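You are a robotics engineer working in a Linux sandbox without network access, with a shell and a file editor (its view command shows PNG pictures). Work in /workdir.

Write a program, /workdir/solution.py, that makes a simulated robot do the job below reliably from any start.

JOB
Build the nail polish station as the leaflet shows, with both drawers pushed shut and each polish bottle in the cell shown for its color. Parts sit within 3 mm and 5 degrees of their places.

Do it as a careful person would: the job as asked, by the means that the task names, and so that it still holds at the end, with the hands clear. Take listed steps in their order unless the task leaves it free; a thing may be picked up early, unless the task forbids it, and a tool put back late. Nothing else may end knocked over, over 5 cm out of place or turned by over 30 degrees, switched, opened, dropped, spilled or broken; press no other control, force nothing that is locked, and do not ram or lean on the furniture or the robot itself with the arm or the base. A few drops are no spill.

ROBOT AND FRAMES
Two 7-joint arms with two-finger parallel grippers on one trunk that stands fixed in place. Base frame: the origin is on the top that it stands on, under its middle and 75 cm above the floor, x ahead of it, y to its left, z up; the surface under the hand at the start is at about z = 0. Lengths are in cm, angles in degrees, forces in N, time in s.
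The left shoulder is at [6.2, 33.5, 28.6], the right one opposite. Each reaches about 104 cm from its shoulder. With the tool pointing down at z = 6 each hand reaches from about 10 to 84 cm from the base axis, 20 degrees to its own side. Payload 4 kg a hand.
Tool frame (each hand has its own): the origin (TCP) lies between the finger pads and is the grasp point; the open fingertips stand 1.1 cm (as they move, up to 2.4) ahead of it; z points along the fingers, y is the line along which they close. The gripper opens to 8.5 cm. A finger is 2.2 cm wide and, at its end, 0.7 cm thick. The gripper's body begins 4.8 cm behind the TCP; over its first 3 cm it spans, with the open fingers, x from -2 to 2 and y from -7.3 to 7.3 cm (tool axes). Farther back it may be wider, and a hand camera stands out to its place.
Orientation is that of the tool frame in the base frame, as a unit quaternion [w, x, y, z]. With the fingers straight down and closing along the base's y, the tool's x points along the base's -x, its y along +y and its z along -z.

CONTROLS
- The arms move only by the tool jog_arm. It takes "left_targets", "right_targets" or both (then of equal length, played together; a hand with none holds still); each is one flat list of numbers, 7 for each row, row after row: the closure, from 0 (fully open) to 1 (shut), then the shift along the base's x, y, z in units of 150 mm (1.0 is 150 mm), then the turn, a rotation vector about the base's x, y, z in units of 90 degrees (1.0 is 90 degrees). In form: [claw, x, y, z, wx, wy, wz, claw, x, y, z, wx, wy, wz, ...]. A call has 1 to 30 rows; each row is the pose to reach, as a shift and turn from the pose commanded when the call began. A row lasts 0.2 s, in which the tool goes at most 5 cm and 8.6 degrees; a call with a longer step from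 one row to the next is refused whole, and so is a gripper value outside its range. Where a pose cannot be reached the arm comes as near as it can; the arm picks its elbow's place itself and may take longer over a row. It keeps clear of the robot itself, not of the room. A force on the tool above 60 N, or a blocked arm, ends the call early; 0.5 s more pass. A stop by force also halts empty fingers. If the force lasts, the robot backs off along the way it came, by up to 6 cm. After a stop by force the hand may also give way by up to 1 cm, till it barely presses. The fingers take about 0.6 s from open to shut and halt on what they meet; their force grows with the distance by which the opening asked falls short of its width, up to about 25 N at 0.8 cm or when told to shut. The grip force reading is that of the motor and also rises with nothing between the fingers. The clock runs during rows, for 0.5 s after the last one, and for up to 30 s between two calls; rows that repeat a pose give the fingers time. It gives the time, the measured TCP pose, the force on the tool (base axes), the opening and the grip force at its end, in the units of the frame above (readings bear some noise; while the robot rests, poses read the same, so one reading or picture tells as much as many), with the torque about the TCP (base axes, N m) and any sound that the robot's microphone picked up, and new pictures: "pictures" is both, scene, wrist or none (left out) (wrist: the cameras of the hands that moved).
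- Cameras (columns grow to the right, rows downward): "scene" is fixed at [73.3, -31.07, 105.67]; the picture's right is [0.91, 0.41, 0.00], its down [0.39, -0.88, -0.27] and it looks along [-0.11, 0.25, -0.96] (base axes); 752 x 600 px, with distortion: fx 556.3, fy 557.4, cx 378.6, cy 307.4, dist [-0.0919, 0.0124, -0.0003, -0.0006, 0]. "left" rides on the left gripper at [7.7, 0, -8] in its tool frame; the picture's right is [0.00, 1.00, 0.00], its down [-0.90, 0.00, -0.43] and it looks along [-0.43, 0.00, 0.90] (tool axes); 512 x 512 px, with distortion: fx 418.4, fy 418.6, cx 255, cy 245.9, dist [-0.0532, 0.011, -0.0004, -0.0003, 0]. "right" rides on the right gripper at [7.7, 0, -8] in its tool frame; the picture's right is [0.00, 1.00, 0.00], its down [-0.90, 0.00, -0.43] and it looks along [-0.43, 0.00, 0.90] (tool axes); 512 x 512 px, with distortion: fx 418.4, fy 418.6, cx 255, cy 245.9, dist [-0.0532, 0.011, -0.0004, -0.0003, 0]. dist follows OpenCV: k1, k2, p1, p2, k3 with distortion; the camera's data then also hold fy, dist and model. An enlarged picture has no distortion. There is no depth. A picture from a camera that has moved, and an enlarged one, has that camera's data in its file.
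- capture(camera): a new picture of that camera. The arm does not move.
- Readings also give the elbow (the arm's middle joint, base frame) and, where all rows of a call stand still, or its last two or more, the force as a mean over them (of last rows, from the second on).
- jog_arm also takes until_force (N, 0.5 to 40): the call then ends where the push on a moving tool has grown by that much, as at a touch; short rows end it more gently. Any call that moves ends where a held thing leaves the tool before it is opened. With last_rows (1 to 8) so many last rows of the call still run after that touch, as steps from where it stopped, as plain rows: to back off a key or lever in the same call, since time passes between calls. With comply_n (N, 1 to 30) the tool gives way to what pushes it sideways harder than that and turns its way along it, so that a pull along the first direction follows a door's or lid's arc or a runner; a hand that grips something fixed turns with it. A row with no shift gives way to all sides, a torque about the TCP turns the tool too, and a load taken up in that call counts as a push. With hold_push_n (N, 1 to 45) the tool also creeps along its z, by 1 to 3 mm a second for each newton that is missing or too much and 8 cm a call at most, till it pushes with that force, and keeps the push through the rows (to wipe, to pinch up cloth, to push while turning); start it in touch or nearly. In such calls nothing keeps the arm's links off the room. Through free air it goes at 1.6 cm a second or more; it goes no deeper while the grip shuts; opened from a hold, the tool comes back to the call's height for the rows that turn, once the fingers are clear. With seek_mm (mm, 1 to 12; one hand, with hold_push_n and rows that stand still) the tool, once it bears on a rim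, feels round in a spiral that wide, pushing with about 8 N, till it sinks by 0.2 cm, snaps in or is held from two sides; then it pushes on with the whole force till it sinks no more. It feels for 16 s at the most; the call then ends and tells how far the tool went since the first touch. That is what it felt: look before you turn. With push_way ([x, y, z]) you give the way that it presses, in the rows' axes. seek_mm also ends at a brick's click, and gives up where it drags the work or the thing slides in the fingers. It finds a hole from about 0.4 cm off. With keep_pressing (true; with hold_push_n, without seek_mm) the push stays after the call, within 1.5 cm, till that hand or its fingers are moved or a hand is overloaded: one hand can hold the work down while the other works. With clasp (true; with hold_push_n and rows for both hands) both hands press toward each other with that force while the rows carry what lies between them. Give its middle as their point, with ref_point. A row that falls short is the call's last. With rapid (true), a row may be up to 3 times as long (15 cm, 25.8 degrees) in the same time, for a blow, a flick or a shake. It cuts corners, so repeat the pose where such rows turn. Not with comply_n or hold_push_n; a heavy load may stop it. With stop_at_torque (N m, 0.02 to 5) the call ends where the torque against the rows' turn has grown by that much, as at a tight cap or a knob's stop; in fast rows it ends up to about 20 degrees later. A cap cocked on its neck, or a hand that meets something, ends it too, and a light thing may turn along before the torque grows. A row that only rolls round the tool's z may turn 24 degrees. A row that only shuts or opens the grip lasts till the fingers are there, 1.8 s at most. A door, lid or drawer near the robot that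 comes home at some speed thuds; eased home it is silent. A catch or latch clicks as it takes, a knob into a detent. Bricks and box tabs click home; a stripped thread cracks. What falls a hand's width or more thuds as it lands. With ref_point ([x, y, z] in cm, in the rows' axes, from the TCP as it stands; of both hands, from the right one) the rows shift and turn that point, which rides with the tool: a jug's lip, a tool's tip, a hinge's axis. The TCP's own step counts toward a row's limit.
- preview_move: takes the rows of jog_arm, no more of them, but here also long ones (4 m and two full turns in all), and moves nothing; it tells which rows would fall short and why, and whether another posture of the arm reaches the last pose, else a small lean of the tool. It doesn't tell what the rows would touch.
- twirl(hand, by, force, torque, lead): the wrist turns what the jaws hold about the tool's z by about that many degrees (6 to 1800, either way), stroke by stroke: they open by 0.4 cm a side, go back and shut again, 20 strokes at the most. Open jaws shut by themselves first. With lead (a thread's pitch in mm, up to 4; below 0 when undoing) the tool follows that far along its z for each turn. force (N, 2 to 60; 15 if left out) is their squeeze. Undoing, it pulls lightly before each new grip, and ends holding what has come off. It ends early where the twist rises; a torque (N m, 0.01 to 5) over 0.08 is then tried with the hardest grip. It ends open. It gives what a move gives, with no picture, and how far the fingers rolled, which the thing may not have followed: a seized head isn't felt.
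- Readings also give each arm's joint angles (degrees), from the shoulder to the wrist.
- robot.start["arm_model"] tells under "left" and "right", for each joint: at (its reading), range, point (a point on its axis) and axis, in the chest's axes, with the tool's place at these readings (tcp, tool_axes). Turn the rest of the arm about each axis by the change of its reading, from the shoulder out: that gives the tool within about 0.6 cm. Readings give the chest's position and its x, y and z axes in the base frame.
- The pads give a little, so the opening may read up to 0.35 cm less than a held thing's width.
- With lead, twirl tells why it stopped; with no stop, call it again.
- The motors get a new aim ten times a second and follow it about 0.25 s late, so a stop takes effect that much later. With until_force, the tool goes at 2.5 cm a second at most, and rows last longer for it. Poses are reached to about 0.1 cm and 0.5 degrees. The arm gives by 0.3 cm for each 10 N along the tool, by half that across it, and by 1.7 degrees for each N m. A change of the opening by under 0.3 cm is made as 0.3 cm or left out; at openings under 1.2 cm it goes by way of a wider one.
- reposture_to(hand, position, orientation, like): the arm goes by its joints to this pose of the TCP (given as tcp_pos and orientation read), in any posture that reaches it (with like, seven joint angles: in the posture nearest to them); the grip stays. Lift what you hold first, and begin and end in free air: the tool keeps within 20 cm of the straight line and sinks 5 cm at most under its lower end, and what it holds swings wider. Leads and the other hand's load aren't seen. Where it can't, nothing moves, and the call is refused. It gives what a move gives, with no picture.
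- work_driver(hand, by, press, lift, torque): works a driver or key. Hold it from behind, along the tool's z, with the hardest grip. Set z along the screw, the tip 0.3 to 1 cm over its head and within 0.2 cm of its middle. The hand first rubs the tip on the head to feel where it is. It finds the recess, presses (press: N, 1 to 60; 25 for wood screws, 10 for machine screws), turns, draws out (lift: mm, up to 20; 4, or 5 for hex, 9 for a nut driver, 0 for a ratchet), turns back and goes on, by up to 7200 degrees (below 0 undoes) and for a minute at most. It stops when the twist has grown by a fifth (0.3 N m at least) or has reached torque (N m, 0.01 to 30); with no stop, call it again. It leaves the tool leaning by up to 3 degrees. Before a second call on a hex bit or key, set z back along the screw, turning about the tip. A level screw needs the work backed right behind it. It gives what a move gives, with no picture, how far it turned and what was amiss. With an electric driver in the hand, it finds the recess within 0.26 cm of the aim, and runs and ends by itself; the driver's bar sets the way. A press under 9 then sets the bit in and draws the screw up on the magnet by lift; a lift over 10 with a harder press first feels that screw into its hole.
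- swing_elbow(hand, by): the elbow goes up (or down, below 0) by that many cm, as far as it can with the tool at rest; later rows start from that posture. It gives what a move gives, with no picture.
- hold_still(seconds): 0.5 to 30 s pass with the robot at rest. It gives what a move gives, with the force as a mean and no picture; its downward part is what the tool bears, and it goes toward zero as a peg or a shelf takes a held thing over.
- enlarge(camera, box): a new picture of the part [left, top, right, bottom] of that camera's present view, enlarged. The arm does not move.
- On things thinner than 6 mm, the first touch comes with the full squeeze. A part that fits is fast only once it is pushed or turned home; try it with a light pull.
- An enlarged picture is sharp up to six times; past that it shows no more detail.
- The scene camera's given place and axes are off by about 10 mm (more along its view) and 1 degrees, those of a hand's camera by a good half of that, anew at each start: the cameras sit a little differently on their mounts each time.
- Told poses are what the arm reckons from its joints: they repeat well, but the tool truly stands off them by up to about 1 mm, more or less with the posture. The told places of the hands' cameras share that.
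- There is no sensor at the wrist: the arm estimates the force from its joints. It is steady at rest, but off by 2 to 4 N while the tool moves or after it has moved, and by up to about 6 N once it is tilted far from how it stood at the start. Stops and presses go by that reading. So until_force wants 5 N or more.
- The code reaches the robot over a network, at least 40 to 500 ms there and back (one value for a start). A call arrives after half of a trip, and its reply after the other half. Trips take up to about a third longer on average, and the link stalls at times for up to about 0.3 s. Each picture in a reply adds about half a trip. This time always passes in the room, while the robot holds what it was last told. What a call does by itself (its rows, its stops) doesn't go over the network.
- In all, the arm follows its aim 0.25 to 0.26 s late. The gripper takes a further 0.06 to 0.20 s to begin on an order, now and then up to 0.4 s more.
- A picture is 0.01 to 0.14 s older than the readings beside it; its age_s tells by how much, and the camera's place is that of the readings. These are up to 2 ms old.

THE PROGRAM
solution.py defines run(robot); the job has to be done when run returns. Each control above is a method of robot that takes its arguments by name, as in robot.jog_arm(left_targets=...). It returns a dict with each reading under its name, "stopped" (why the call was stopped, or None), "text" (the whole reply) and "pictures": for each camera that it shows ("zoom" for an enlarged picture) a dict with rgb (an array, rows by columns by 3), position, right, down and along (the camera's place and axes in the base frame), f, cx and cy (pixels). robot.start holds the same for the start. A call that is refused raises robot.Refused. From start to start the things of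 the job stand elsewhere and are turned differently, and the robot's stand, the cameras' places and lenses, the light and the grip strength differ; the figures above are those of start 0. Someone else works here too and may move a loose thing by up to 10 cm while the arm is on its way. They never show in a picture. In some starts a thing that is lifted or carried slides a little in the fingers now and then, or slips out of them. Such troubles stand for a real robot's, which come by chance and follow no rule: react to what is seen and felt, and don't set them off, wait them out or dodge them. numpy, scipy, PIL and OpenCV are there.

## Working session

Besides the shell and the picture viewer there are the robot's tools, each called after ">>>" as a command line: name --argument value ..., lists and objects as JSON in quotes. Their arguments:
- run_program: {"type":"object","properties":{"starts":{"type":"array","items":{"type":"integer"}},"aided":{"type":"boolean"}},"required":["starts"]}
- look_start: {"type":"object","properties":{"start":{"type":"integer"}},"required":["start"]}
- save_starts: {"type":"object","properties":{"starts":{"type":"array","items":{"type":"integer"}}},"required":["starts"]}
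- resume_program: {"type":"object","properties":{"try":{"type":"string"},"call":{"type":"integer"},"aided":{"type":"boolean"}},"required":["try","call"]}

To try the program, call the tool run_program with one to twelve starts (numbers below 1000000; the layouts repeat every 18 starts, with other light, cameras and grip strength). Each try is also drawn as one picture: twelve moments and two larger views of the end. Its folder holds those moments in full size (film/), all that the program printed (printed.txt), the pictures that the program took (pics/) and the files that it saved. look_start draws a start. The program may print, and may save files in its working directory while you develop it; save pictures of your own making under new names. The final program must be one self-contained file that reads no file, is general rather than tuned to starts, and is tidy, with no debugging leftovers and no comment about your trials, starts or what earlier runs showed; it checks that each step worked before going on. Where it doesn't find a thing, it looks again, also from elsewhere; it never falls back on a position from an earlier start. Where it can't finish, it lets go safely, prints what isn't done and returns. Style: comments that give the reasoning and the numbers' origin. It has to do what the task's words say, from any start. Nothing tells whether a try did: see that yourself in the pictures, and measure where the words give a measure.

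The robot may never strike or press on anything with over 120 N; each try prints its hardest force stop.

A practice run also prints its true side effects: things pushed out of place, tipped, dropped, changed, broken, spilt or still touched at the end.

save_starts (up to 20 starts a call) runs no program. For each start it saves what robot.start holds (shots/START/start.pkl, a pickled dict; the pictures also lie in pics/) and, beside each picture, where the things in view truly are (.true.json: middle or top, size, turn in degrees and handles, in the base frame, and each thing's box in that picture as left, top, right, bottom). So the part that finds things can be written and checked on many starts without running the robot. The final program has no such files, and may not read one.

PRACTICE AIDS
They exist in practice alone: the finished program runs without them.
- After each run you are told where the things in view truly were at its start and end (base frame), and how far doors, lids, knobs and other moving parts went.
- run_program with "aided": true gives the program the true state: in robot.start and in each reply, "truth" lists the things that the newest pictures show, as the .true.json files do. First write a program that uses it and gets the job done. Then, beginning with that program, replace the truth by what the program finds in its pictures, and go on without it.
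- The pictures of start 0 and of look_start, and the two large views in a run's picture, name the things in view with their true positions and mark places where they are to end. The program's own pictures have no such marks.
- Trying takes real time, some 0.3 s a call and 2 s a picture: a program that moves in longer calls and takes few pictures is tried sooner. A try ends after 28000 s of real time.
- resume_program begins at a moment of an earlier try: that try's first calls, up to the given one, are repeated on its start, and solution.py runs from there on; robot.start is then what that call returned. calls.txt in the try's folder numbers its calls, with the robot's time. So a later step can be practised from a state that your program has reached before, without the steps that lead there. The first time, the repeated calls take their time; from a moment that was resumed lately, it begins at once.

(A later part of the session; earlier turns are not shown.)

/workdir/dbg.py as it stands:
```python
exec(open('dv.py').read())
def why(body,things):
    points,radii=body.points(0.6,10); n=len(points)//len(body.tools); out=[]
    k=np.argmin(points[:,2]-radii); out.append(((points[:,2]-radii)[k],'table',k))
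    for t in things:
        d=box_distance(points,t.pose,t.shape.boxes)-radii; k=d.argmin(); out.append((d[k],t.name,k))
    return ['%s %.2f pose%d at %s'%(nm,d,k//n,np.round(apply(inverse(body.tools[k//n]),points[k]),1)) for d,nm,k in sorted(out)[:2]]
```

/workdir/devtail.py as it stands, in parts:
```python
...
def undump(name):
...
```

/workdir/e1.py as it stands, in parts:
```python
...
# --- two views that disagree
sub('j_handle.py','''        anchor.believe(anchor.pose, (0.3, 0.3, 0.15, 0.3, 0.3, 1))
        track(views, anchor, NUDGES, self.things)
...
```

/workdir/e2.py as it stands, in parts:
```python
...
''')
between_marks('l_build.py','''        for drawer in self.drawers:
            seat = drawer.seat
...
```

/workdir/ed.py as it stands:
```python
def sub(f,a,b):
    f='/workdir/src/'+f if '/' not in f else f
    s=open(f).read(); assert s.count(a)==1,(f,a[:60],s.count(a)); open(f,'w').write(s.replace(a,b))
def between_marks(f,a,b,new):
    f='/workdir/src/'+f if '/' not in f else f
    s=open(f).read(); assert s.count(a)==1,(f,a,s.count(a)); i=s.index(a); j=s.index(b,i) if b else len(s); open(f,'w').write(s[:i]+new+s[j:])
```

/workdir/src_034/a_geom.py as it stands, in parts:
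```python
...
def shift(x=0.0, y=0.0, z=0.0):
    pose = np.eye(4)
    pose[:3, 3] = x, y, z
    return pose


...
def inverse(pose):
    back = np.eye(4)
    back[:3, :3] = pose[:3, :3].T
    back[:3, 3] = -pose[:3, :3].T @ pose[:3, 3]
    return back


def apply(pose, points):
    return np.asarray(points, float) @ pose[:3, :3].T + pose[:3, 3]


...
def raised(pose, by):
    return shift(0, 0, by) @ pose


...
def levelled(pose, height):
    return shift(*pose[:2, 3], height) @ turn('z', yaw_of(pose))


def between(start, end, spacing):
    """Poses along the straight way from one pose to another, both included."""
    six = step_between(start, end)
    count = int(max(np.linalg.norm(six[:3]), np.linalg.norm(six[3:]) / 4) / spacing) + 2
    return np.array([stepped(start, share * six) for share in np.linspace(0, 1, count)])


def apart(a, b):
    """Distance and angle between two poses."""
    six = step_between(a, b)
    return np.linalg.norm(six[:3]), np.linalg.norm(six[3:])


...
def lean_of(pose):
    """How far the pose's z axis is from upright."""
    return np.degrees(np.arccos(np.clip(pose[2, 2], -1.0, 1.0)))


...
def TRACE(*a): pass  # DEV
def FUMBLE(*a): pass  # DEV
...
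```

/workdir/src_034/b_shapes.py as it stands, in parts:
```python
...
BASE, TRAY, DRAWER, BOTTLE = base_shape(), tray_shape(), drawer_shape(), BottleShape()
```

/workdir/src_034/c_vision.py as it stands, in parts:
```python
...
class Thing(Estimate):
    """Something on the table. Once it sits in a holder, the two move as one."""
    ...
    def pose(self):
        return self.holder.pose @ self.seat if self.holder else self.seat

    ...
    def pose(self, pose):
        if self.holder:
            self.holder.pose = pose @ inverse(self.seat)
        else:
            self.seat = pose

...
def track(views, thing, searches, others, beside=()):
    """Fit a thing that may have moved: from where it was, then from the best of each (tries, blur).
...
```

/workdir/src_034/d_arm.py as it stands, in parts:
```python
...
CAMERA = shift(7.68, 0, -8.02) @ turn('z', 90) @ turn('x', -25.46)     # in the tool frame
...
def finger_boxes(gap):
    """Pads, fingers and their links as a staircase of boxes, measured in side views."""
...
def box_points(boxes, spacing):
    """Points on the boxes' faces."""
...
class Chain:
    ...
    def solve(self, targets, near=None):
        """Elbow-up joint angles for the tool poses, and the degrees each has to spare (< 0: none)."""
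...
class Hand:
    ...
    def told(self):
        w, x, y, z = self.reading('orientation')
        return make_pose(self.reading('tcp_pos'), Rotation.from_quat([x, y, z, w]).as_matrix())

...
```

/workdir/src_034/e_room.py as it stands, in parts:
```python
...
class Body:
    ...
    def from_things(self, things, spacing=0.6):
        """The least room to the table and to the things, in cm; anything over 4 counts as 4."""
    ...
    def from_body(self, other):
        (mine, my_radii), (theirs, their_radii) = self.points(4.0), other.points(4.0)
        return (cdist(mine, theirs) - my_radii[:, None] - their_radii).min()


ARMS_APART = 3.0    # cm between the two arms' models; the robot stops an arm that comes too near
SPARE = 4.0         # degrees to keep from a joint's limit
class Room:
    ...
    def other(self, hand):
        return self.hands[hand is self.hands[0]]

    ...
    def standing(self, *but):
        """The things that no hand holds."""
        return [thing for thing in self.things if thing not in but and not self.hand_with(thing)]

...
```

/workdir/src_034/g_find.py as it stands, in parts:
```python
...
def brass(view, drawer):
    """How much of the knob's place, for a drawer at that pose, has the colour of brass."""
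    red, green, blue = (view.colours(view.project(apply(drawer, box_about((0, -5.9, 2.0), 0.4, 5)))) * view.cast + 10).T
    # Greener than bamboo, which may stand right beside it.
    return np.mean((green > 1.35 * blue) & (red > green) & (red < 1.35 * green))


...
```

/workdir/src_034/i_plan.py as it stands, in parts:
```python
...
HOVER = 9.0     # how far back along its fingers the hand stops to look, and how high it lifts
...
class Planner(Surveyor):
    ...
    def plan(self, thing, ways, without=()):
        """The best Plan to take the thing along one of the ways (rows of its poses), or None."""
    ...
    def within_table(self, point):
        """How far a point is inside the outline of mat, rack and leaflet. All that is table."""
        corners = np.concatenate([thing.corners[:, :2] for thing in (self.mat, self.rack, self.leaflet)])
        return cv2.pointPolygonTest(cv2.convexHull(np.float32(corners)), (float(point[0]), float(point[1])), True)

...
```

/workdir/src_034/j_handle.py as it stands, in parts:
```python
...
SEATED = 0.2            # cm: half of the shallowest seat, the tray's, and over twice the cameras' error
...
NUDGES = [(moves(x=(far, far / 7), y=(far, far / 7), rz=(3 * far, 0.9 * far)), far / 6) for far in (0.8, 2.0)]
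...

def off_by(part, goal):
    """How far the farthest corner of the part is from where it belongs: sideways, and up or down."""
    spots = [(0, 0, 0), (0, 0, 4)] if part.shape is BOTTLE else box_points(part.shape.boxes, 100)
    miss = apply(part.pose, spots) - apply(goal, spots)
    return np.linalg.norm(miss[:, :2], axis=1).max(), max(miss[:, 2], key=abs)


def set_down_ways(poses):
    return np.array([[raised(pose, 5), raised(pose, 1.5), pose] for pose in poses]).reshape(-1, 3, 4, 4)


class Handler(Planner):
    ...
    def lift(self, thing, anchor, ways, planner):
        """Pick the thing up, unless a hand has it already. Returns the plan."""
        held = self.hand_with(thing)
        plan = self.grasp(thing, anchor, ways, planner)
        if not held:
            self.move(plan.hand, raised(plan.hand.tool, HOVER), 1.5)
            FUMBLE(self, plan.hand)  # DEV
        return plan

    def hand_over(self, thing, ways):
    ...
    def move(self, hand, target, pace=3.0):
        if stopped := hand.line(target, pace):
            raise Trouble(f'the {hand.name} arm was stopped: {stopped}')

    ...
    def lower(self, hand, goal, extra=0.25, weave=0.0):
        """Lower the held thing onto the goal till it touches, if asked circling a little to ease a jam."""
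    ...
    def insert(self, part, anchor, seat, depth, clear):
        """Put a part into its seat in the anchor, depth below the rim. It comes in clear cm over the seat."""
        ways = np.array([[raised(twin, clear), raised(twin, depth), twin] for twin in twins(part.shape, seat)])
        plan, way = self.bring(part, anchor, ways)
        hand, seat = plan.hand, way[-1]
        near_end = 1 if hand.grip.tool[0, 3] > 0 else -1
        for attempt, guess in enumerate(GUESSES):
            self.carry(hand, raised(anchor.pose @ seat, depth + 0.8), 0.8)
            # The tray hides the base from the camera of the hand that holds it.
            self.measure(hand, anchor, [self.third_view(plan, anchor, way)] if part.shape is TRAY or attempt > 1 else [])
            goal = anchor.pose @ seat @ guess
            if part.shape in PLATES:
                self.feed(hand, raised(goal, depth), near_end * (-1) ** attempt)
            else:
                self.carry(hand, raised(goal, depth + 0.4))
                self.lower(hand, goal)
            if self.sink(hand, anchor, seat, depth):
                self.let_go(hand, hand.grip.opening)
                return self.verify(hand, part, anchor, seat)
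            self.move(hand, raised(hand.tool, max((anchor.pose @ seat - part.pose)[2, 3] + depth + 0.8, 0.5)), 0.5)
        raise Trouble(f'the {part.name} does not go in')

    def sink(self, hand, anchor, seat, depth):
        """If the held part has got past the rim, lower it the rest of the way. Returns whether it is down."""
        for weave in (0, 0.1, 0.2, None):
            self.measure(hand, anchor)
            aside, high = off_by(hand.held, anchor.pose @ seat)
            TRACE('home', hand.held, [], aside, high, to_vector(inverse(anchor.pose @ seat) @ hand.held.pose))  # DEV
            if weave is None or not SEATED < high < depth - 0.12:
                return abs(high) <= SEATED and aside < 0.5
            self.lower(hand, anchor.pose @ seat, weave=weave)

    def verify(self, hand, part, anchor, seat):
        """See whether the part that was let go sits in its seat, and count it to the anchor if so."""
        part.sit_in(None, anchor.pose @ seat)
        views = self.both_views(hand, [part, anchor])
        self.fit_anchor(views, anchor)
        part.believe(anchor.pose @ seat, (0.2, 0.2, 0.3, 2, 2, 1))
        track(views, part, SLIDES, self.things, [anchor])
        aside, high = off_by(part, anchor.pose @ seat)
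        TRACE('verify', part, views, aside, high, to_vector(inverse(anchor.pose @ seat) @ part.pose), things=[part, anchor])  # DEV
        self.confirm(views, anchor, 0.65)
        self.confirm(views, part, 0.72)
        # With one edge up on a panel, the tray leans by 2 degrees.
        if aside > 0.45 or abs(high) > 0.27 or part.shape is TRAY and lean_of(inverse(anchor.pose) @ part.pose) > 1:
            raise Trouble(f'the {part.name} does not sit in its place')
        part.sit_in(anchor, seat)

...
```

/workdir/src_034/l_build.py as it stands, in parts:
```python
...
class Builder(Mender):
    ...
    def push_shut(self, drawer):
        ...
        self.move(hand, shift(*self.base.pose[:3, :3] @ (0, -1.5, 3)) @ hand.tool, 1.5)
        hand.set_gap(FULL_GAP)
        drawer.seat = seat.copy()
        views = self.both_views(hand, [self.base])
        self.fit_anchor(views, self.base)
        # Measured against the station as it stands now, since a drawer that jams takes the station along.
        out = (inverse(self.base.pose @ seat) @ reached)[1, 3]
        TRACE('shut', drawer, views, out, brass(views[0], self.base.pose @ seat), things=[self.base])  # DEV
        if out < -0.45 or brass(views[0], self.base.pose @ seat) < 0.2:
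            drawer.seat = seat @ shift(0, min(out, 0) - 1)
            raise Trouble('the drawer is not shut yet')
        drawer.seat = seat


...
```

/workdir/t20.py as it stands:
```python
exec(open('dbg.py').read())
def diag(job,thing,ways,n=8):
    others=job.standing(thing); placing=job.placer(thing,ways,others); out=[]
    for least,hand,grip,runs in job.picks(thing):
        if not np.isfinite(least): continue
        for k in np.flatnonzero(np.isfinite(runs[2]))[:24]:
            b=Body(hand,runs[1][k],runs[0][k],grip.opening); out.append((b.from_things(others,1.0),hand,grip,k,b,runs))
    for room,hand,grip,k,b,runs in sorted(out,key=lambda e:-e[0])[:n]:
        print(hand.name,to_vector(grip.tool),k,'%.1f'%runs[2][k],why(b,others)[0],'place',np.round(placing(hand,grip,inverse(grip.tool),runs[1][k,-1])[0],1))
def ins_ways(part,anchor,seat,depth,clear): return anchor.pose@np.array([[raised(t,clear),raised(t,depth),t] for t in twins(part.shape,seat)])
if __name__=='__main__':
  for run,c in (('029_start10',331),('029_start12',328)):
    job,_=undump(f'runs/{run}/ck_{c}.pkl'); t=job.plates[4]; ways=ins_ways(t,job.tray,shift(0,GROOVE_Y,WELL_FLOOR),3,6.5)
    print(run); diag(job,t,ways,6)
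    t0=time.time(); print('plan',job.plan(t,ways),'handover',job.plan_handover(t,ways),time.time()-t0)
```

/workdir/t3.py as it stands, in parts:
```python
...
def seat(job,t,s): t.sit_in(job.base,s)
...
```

View /workdir/v/b.jpg

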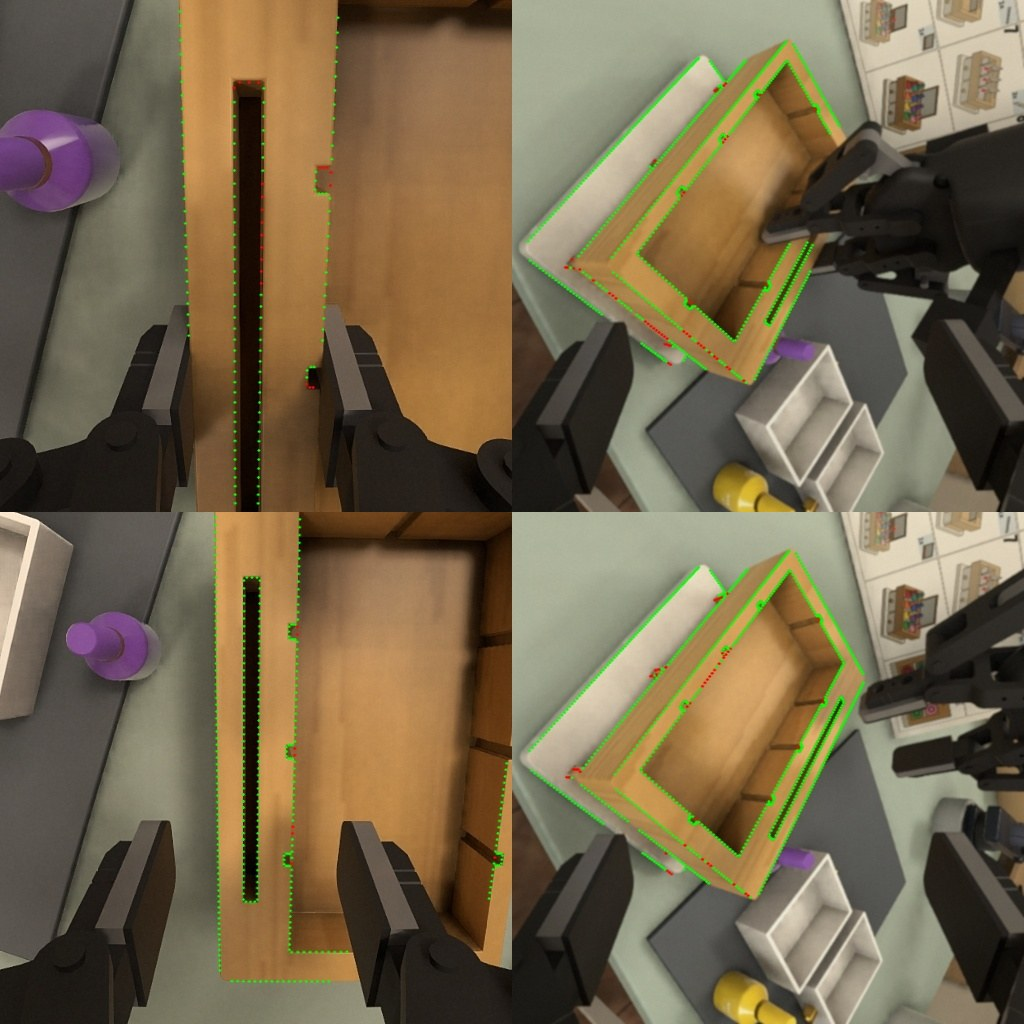

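View /workdir/v/a.jpg

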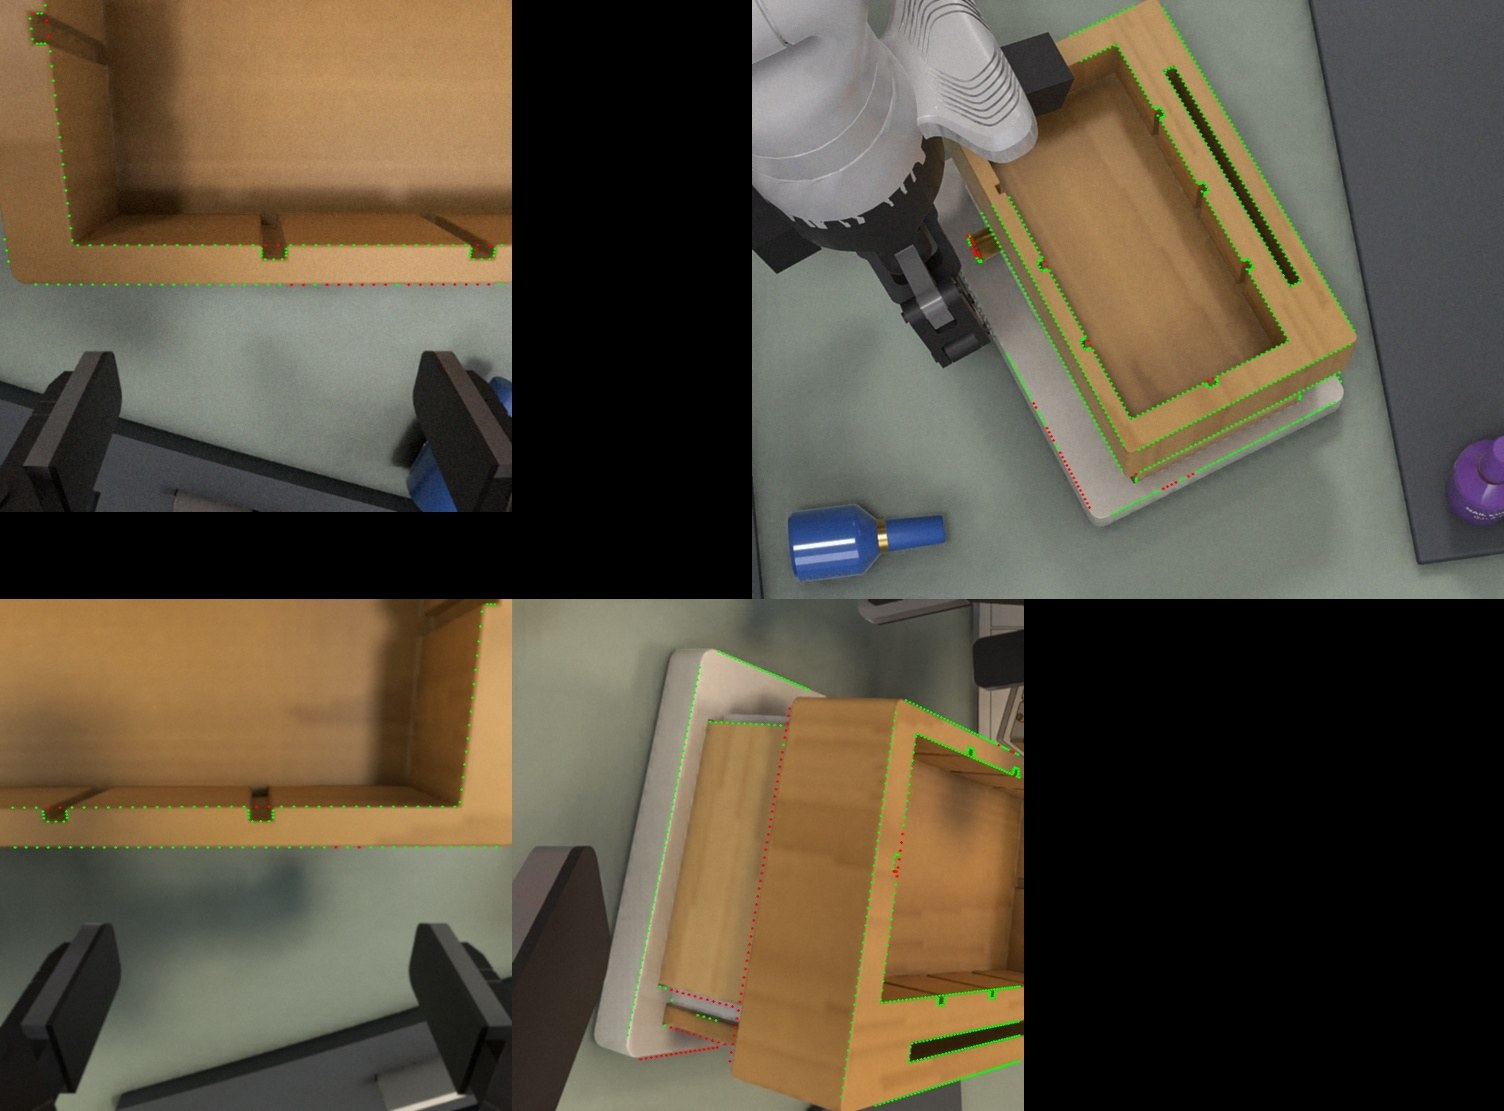

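```bash
cd /workdir && grep -h " pushed " runs/03[24]*/trace.txt | grep -c None; cat > t29.py <<'E'
exec(open('t20.py').read().split("if __name__")[0])
def picno(run):
    """call number -> picture name"""
    fs=sorted([f[:-4] for f in os.listdir(f'runs/{run}/pics') if f.endswith('png')],key=lambda f:int(f.split('_')[0]))[3:]
    calls=[int(l.split()[0]) for l in open(f'runs/{run}/calls.txt') if l.split()[3] in ('capture','enlarge')]
    return dict(zip(calls,fs))
if __name__=='__main__':
  for run in sorted(d for d in os.listdir('runs') if d[:3] in ('032','034')):
    T=[l.split() for l in open(f'runs/{run}/trace.txt')]
    ck=[l for l in T if l[3:]==['CK','the','tray']]
    if not ck: continue
    job,_=undump(f'runs/{run}/ck_{ck[0][1][1:]}.pkl'); P=picno(run); out=[]
    for l in T:
        if l[3] in ('home','verify') and l[4]=='tray':
            name=P[int(l[1][1:])-1]; h=job.hands['right' in name]
            v=pic(run,name,h.mount); v.blockers.append((v.told@inverse(CAMERA),finger_boxes(2.9 if l[3]=='home' else 4.5)))
            t=Thing('t',TRAY,job.tray.pose,(.5,.5,.5,.5,.5,1)); sh=track([v],t,NUDGES,[])
            out.append('%s %.2f(%s) tz%.2f'%(l[3][0],t.pose[2,3]-5.8,l[6],(v.told@inverse(CAMERA))[2,3]) if '33' in run else '%s %.2f(%s)'%(l[3][0],t.pose[2,3]-5.8,l[6]))
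    print(run,*out)
E
python3 t29.py
```

```text
3Traceback (most recent call last):
  File "/workdir/t29.py", line 14, in <module>
    if l[3] in ('home','verify') and l[4]=='tray':
       ~^^^
IndexError: list index out of range
```

```bash
cd /workdir && sed -i "s|T=\[l.split() for l in open(f'runs/{run}/trace.txt')\]|T=[l.split() for l in open(f'runs/{run}/trace.txt') if len(l.split())>4 and l[0].isdigit()]|" t29.py && python3 t29.py
```

```text
032_start18 h -0.05(0.07) v -0.01(0.06)
032_start20 h -0.08(-0.02) v -0.07(-0.02)
032_start21 h -0.11(-0.05) v -0.09(-0.12)
032_start24 h -0.03(-0.1) v 0.01(-0.05)
032_start25 h 0.12(0.05) v 0.05(-0.03)
032_start28 h -0.09(0.11) v -0.09(0.06)
032_start29 h -0.09(-0.08) v -0.05(-0.06)
032_start30 h -0.07(-0.02) v -0.06(-0.05)
032_start31 h -0.10(-0.05) v -0.08(0.04)
032_start32 h 0.12(0.03) v 0.09(-0.03)
032_start33 h 0.32(0.18) tz10.07 v 0.07(-0.33) tz16.91 h 0.07(0.01) tz9.82 v 0.10(-0.02) tz16.81
034_start19 h -0.10(-0.07) v -0.01(0.03)
034_start21 h -0.11(0.09) v -0.08(-0.06)
034_start22 h -0.05(-0.06) v -0.03(-0.2)
034_start23 h 0.04(-0.27) h 0.04(0.04) v 0.05(0.02)
034_start26 h 0.08(-0.03) v 0.11(0.04)
034_start27 h -0.09(-0.1) v -0.11(-0.07)
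034_start29 h -0.14(-0.06) v -0.07(0.03)
034_start33 h -0.03(-0.29) tz9.72 h -0.04(-0.32) tz9.72 h -0.05(-0.39) tz9.71 h -0.04(-0.28) tz9.71 h -0.06(-0.32) tz9.69 h 0.01(-0.3) tz9.76 h -0.05(-0.3) tz9.70 h -0.06(-0.28) tz9.69 h -0.02(-0.31) tz9.73 h -0.03(-0.3) tz9.71 h 0.36(0.2) tz10.11 v 0.37(0.21) tz16.90
034_start34 h -0.02(-0.08) v -0.04(-0.1)
034_start35 h -0.03(-0.07) v -0.03(-0.04)
034_start39 h -0.06(-0.07) v -0.11(-0.03)
034_start47 h -0.01(0.09) v -0.03(0.07)
```

```bash
cd /workdir && cat > e3.py <<'E'
from ed import *
between_marks('j_handle.py','def off_by(part, goal):','def set_down_ways','''def belongs(part, anchor, seat):
    """Where a part belongs. The tray hides the base, so its height is taken from the table: good to 1.4 mm."""
    return levelled(anchor.pose @ seat, seat[2, 3]) if part.shape is TRAY else anchor.pose @ seat


def off_by(part, goal):
    """How far the farthest corner of the part is from where it belongs: sideways, and up or down."""
    spots = [(0, 0, 0), (0, 0, 4)] if part.shape is BOTTLE else box_points(part.shape.boxes, 100)
    miss = apply(part.pose, spots) - apply(goal, spots)
    # The tray is so large and its seat so shallow that the error in its tilt would outweigh it.
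    high = part.pose[2, 3] - goal[2, 3] if part.shape is TRAY else max(miss[:, 2], key=abs)
    return np.linalg.norm(miss[:, :2], axis=1).max(), high


''')
sub('j_handle.py','''            goal = anchor.pose @ seat @ guess
''','''            goal = belongs(part, anchor, seat) @ guess
''')
sub('j_handle.py','''            aside, high = off_by(hand.held, anchor.pose @ seat)
''','''            goal = belongs(hand.held, anchor, seat)
            aside, high = off_by(hand.held, goal)
''')
sub('j_handle.py','''            self.lower(hand, anchor.pose @ seat, weave=weave)
''','''            self.lower(hand, goal, weave=weave)
''')
sub('j_handle.py','''        aside, high = off_by(part, anchor.pose @ seat)
''','''        aside, high = off_by(part, belongs(part, anchor, seat))
''')
sub('j_handle.py','''        if aside > 0.45 or abs(high) > 0.27 or part.shape is TRAY and lean_of(inverse(anchor.pose) @ part.pose) > 1:
''','''        if aside > 0.45 or abs(high) > 0.27 or part.shape is TRAY and (high > SEATED or lean_of(part.pose) > 1.1):
''')
sub('j_handle.py','''                return abs(high) <= SEATED and aside < 0.5
''','''                return -0.3 < high <= SEATED and aside < 0.5
''')
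sub('j_handle.py','''            self.move(plan.hand, raised(plan.hand.tool, HOVER), 1.5)
            FUMBLE(self, plan.hand)  # DEV
        return plan
''','''            top = raised(plan.hand.tool, HOVER)
            self.move(plan.hand, self.drawn_in(plan.hand, top) if thing.shape is BOTTLE else top, 1.5)
            FUMBLE(self, plan.hand)  # DEV
        return plan

    def drawn_in(self, hand, top):
        """The top of a lift, moved in from the table's edge as far as there is room: glass breaks on the floor."""
        tops = [top] + [shift(far * np.cos(angle), far * np.sin(angle)) @ top
                        for far in (6, 10, 14) for angle in np.radians(range(0, 360, 20))]
        for pose in sorted(tops, key=lambda pose: apart(pose, top)[0] / 5 - min(self.within_table(pose[:3, 3]), 14)):
            poses = between(hand.tool, pose, 1.5)[1:]
            joints, spare = hand.chain.solve(poses, hand.joints)
            body = self.body(hand, joints, poses)
            if pose is top or (spare.min() > SPARE and body.from_things(self.standing()) > 0.6
                               and self.body(hand, joints[-1], pose).from_things(self.standing()) > 3
                               and body.from_body(self.body(self.other(hand))) > ARMS_APART):
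                TRACE('drawn', hand.held, [], self.within_table(top[:3, 3]), self.within_table(pose[:3, 3]))  # DEV
                return pose
''')
sub('l_build.py','''        if out < -0.45 or brass(views[0], self.base.pose @ seat) < 0.2:
''','''        if out < -0.45 or not stopped and max(brass(view, self.base.pose @ seat) for view in views) < 0.2:
''')
E
python3 e3.py; grep -H " pushed " runs/03[24]*/trace.txt | grep None | cut -c1-150;  grep -H "reconcile" runs/034*/trace.txt | awk '$7-$6>0.05' | cut -c6-110 | head -20; grep -hE "t[0-9]+ (gone|bump|ground|stand|shove|refused) " runs/034*/trace.txt | cut -c1-110
```

```text
runs/032_start28/trace.txt:244 c299 t522 pushed drawer [-0.17 -0.08 -0.08 0.11 -0.71 -0.23] [5.3 7.8 -0.5] None
runs/034_start26/trace.txt:231 c247 t474 pushed drawer [0.05 0.07 -0.15 0.04 0.65 0.2] [-2.1 -7 0.8] None
runs/034_start35/trace.txt:264 c297 t622 pushed drawer [-0.11 0.04 -0.05 -0.03 -0.66 0.25] [3.1 -8.7 2.4] None
034_start22/trace.txt:502 c553 t1041 reconcile tray 0.85 0.96 [-0.13 -0.14 0.15 -0.15 -0.08 0.45]
034_start33/trace.txt:225 c234 t463 reconcile base 0.82 0.88 [0 -0.01 0.02 0.02 -0.05 0]
034_start33/trace.txt:255 c270 t535 reconcile base 0.84 0.9 [0 -0.01 0.01 0.04 -0.04 0.01]
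034_start33/trace.txt:283 c307 t610 reconcile base 0.86 0.91 [0.02 0.01 0.04 0.08 -0 0]
034_start33/trace.txt:324 c355 t701 reconcile base 0.59 0.82 [0.02 0.02 0.01 0.12 -0.15 -0.28]
034_start33/trace.txt:536 c599 t1150 reconcile tray 0.9 1.0 [0.36 -0.01 0.02 -0.14 0.33 -0]
034_start33/trace.txt:567 c627 t1193 reconcile tray 0.83 0.94 [-0.02 -0.01 0.02 -0.16 0.34 -0.01]
95 c79 t193 ground short panel [0.03 0 0.78 0.11 0.05 0.19] None
95 c79 t178 ground short panel [-0.02 -0 0.78 0.15 0.06 0.13] None
95 c82 t185 ground short panel [0.02 0.03 0.8 0.09 0.25 0.16] None
587 c599 t1079 gone green bottle
95 c79 t172 ground short panel [-0.05 -0.02 0.84 -0.05 -0.07 0.04] None
95 c78 t171 ground short panel [0.02 -0 0.71 0.04 0.11 -0.08] None
95 c78 t186 ground short panel [0.01 0.01 0.81 0.06 -0.02 0.01] None
292 c315 t728 refused  [27.7 26.3 3.2 92.7 40.5 54.9 87.8] [8.19 43.64 -6.92 61.47 -31.29 80.68 -77.78]
90 c76 t163 ground short panel [0.01 -0.01 0.76 0.03 -0.21 0.11] None
```

```bash
cd /workdir; wc -l src/*; cat mk.sh; grep -n "GRIPS\[" src/*.py; grep -n "def approach" -A75 src/j_handle.py
```

```text
   126 src/a_geom.py
   223 src/b_shapes.py
   326 src/c_vision.py
   266 src/d_arm.py
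   168 src/e_room.py
    99 src/f_look.py
   181 src/g_find.py
   333 src/h_survey.py
   276 src/i_plan.py
   409 src/j_handle.py
   150 src/k_mend.py
   290 src/l_build.py
  2847 total
#!/bin/sh
# mk.sh [extra files]: development build
cd /workdir; cat src/[a-z]_*.py devtail.py "$@" > solution.py
src/i_plan.py:155:        options, grips = [], GRIPS[thing.shape] + (pinches(thing) if self.lies_open(thing) else [])
src/i_plan.py:224:            for grip in GRIPS[thing.shape]:
src/j_handle.py:157:        if grip not in GRIPS[thing.shape]:
132:    def approach(self, plan, thing):
133-        """Bring the open fingers round the thing, looking on the way. False if the plan no longer holds."""
134-        hand, grip = plan.hand, plan.grip
135-        if not self.table_unchanged():
136-            return False
137-        for back in (0,) if thing.holder else (HOVER / 3, 0):
138-            if not self.refit(hand, thing):
139-                self.move(hand, backed(plan.start @ grip.tool, HOVER))
140-                self.locate(thing)
141-                return False
142-            thing.seat = thing.seat @ min(twins(thing.shape, np.eye(4)),
143-                                          key=lambda spin: apart(thing.pose @ spin, plan.start)[1])
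144-            distance, angle = apart(thing.pose, plan.start)
145-            TRACE('approach', thing, [], distance, angle)  # DEV
146-            if distance > 0.8 or angle > 6:
147-                self.move(hand, backed(plan.start @ grip.tool, HOVER))
148-                return False
149-            target = thing.pose @ grip.tool
150-            if back or thing.holder:
151-                self.move(hand, backed(target, HOVER / 3), 1.5)
152-        if stopped := hand.line(target, 0.5, until_force=TOUCH):
153-            TRACE('bump', thing, [], stopped)  # DEV
154-            if apart(hand.tool, target)[0] > 0.5:
155-                self.move(hand, backed(hand.tool, HOVER))
156-                raise Trouble(f'the fingers met something on the way to the {thing.name}')
157-        if grip not in GRIPS[thing.shape]:
158-            # A pinch has 4 mm to hold on to. So feel for the ground, and leave what the tips advance as they shut.
159-            stopped = hand.line(backed(target, -0.8), 0.1, until_force=TOUCH)
160-            TRACE('ground', thing, [], to_vector(inverse(target) @ hand.tool), stopped and stopped[:20])  # DEV
161-            hand.line(backed(hand.tool, fingertip(grip.width) - fingertip(grip.opening)))
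162-        return True
163-
164-    def colour_share(self, view, bottle):
165-        """How much of what should show of a bottle has its colour; nan if too little should show to tell."""
166-        axis = apply(bottle.pose, [(0, 0, z) for z in np.arange(1, 6.6, 0.25)])
167-        pixels = view.project(axis)
168-        screens = [(other.pose, other.shape.boxes) for other in self.standing(bottle)] + view.blockers
169-        seen = view.inside(pixels, 1) & ~np.any([hidden(axis, view.pose[:3, 3], *screen, 0.5) for screen in screens], axis=0)
170-        column, row = np.round(pixels[seen]).astype(int).T
171-        return coloured(view, bottle.name.split()[0])[row, column].mean() if seen.mean() > 0.35 else np.nan
172-
173-    def table_unchanged(self):
174-        """Someone else may move things. Check the loose ones, and find again those that are gone."""
175-        view = self.picture()
176-        for thing in self.loose() + [self.base]:
177-            if thing.shape is BOTTLE:
178-                gone = self.colour_share(view, thing) < 0.3
179-            else:
180-                share, count = support(view, thing, self.things, 0.4)
181-                gone = count > 120 and share < 0.5
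182-            if gone:
183-                TRACE('gone', thing, [view])  # DEV
184-                self.locate(thing)
185-                return False
186-        return True
187-
188-    def refit(self, hand, thing):
189-        """Fit a thing in the hand's picture. Returns whether it is there."""
190-        view = self.picture(hand)
191-        if thing.shape is BOTTLE and thing.pose[2, 3] > TRAY_TOP:       # up in the tray, where nothing rolls away
192-            thing.believe(thing.pose, (0.3, 0.3, 0.3, 3, 3, 0.1))
193-            return track([view], thing, NUDGES, self.things) > 0.6
194-        if thing.shape is BOTTLE:
195-            found = self.find_bottle(view, thing, within=7)
196-            TRACE('refit', thing, [view], found)  # DEV
197-            return found
198-        return self.settle([view], thing.holder or thing, 1.2) and support(view, thing, self.things, 0.15)[0] > 0.4
199-
200-    def watch(self, plan, thing, way, unlike=None):
201-        """Put the other hand's camera where it will see the thing go along the way, if asked unlike a view."""
202-        outline = thing.shape.points[::12] if len(thing.shape.points) else box_points(thing.shape.boxes, 2)
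203-        points = np.r_[apply(way[-2], outline), apply(raised(way[-2], 3), outline)]
204-
205-        def merit(eye):
206-            sight = unit((points.mean(axis=0) - eye)[:2])
207-            if unlike:
```

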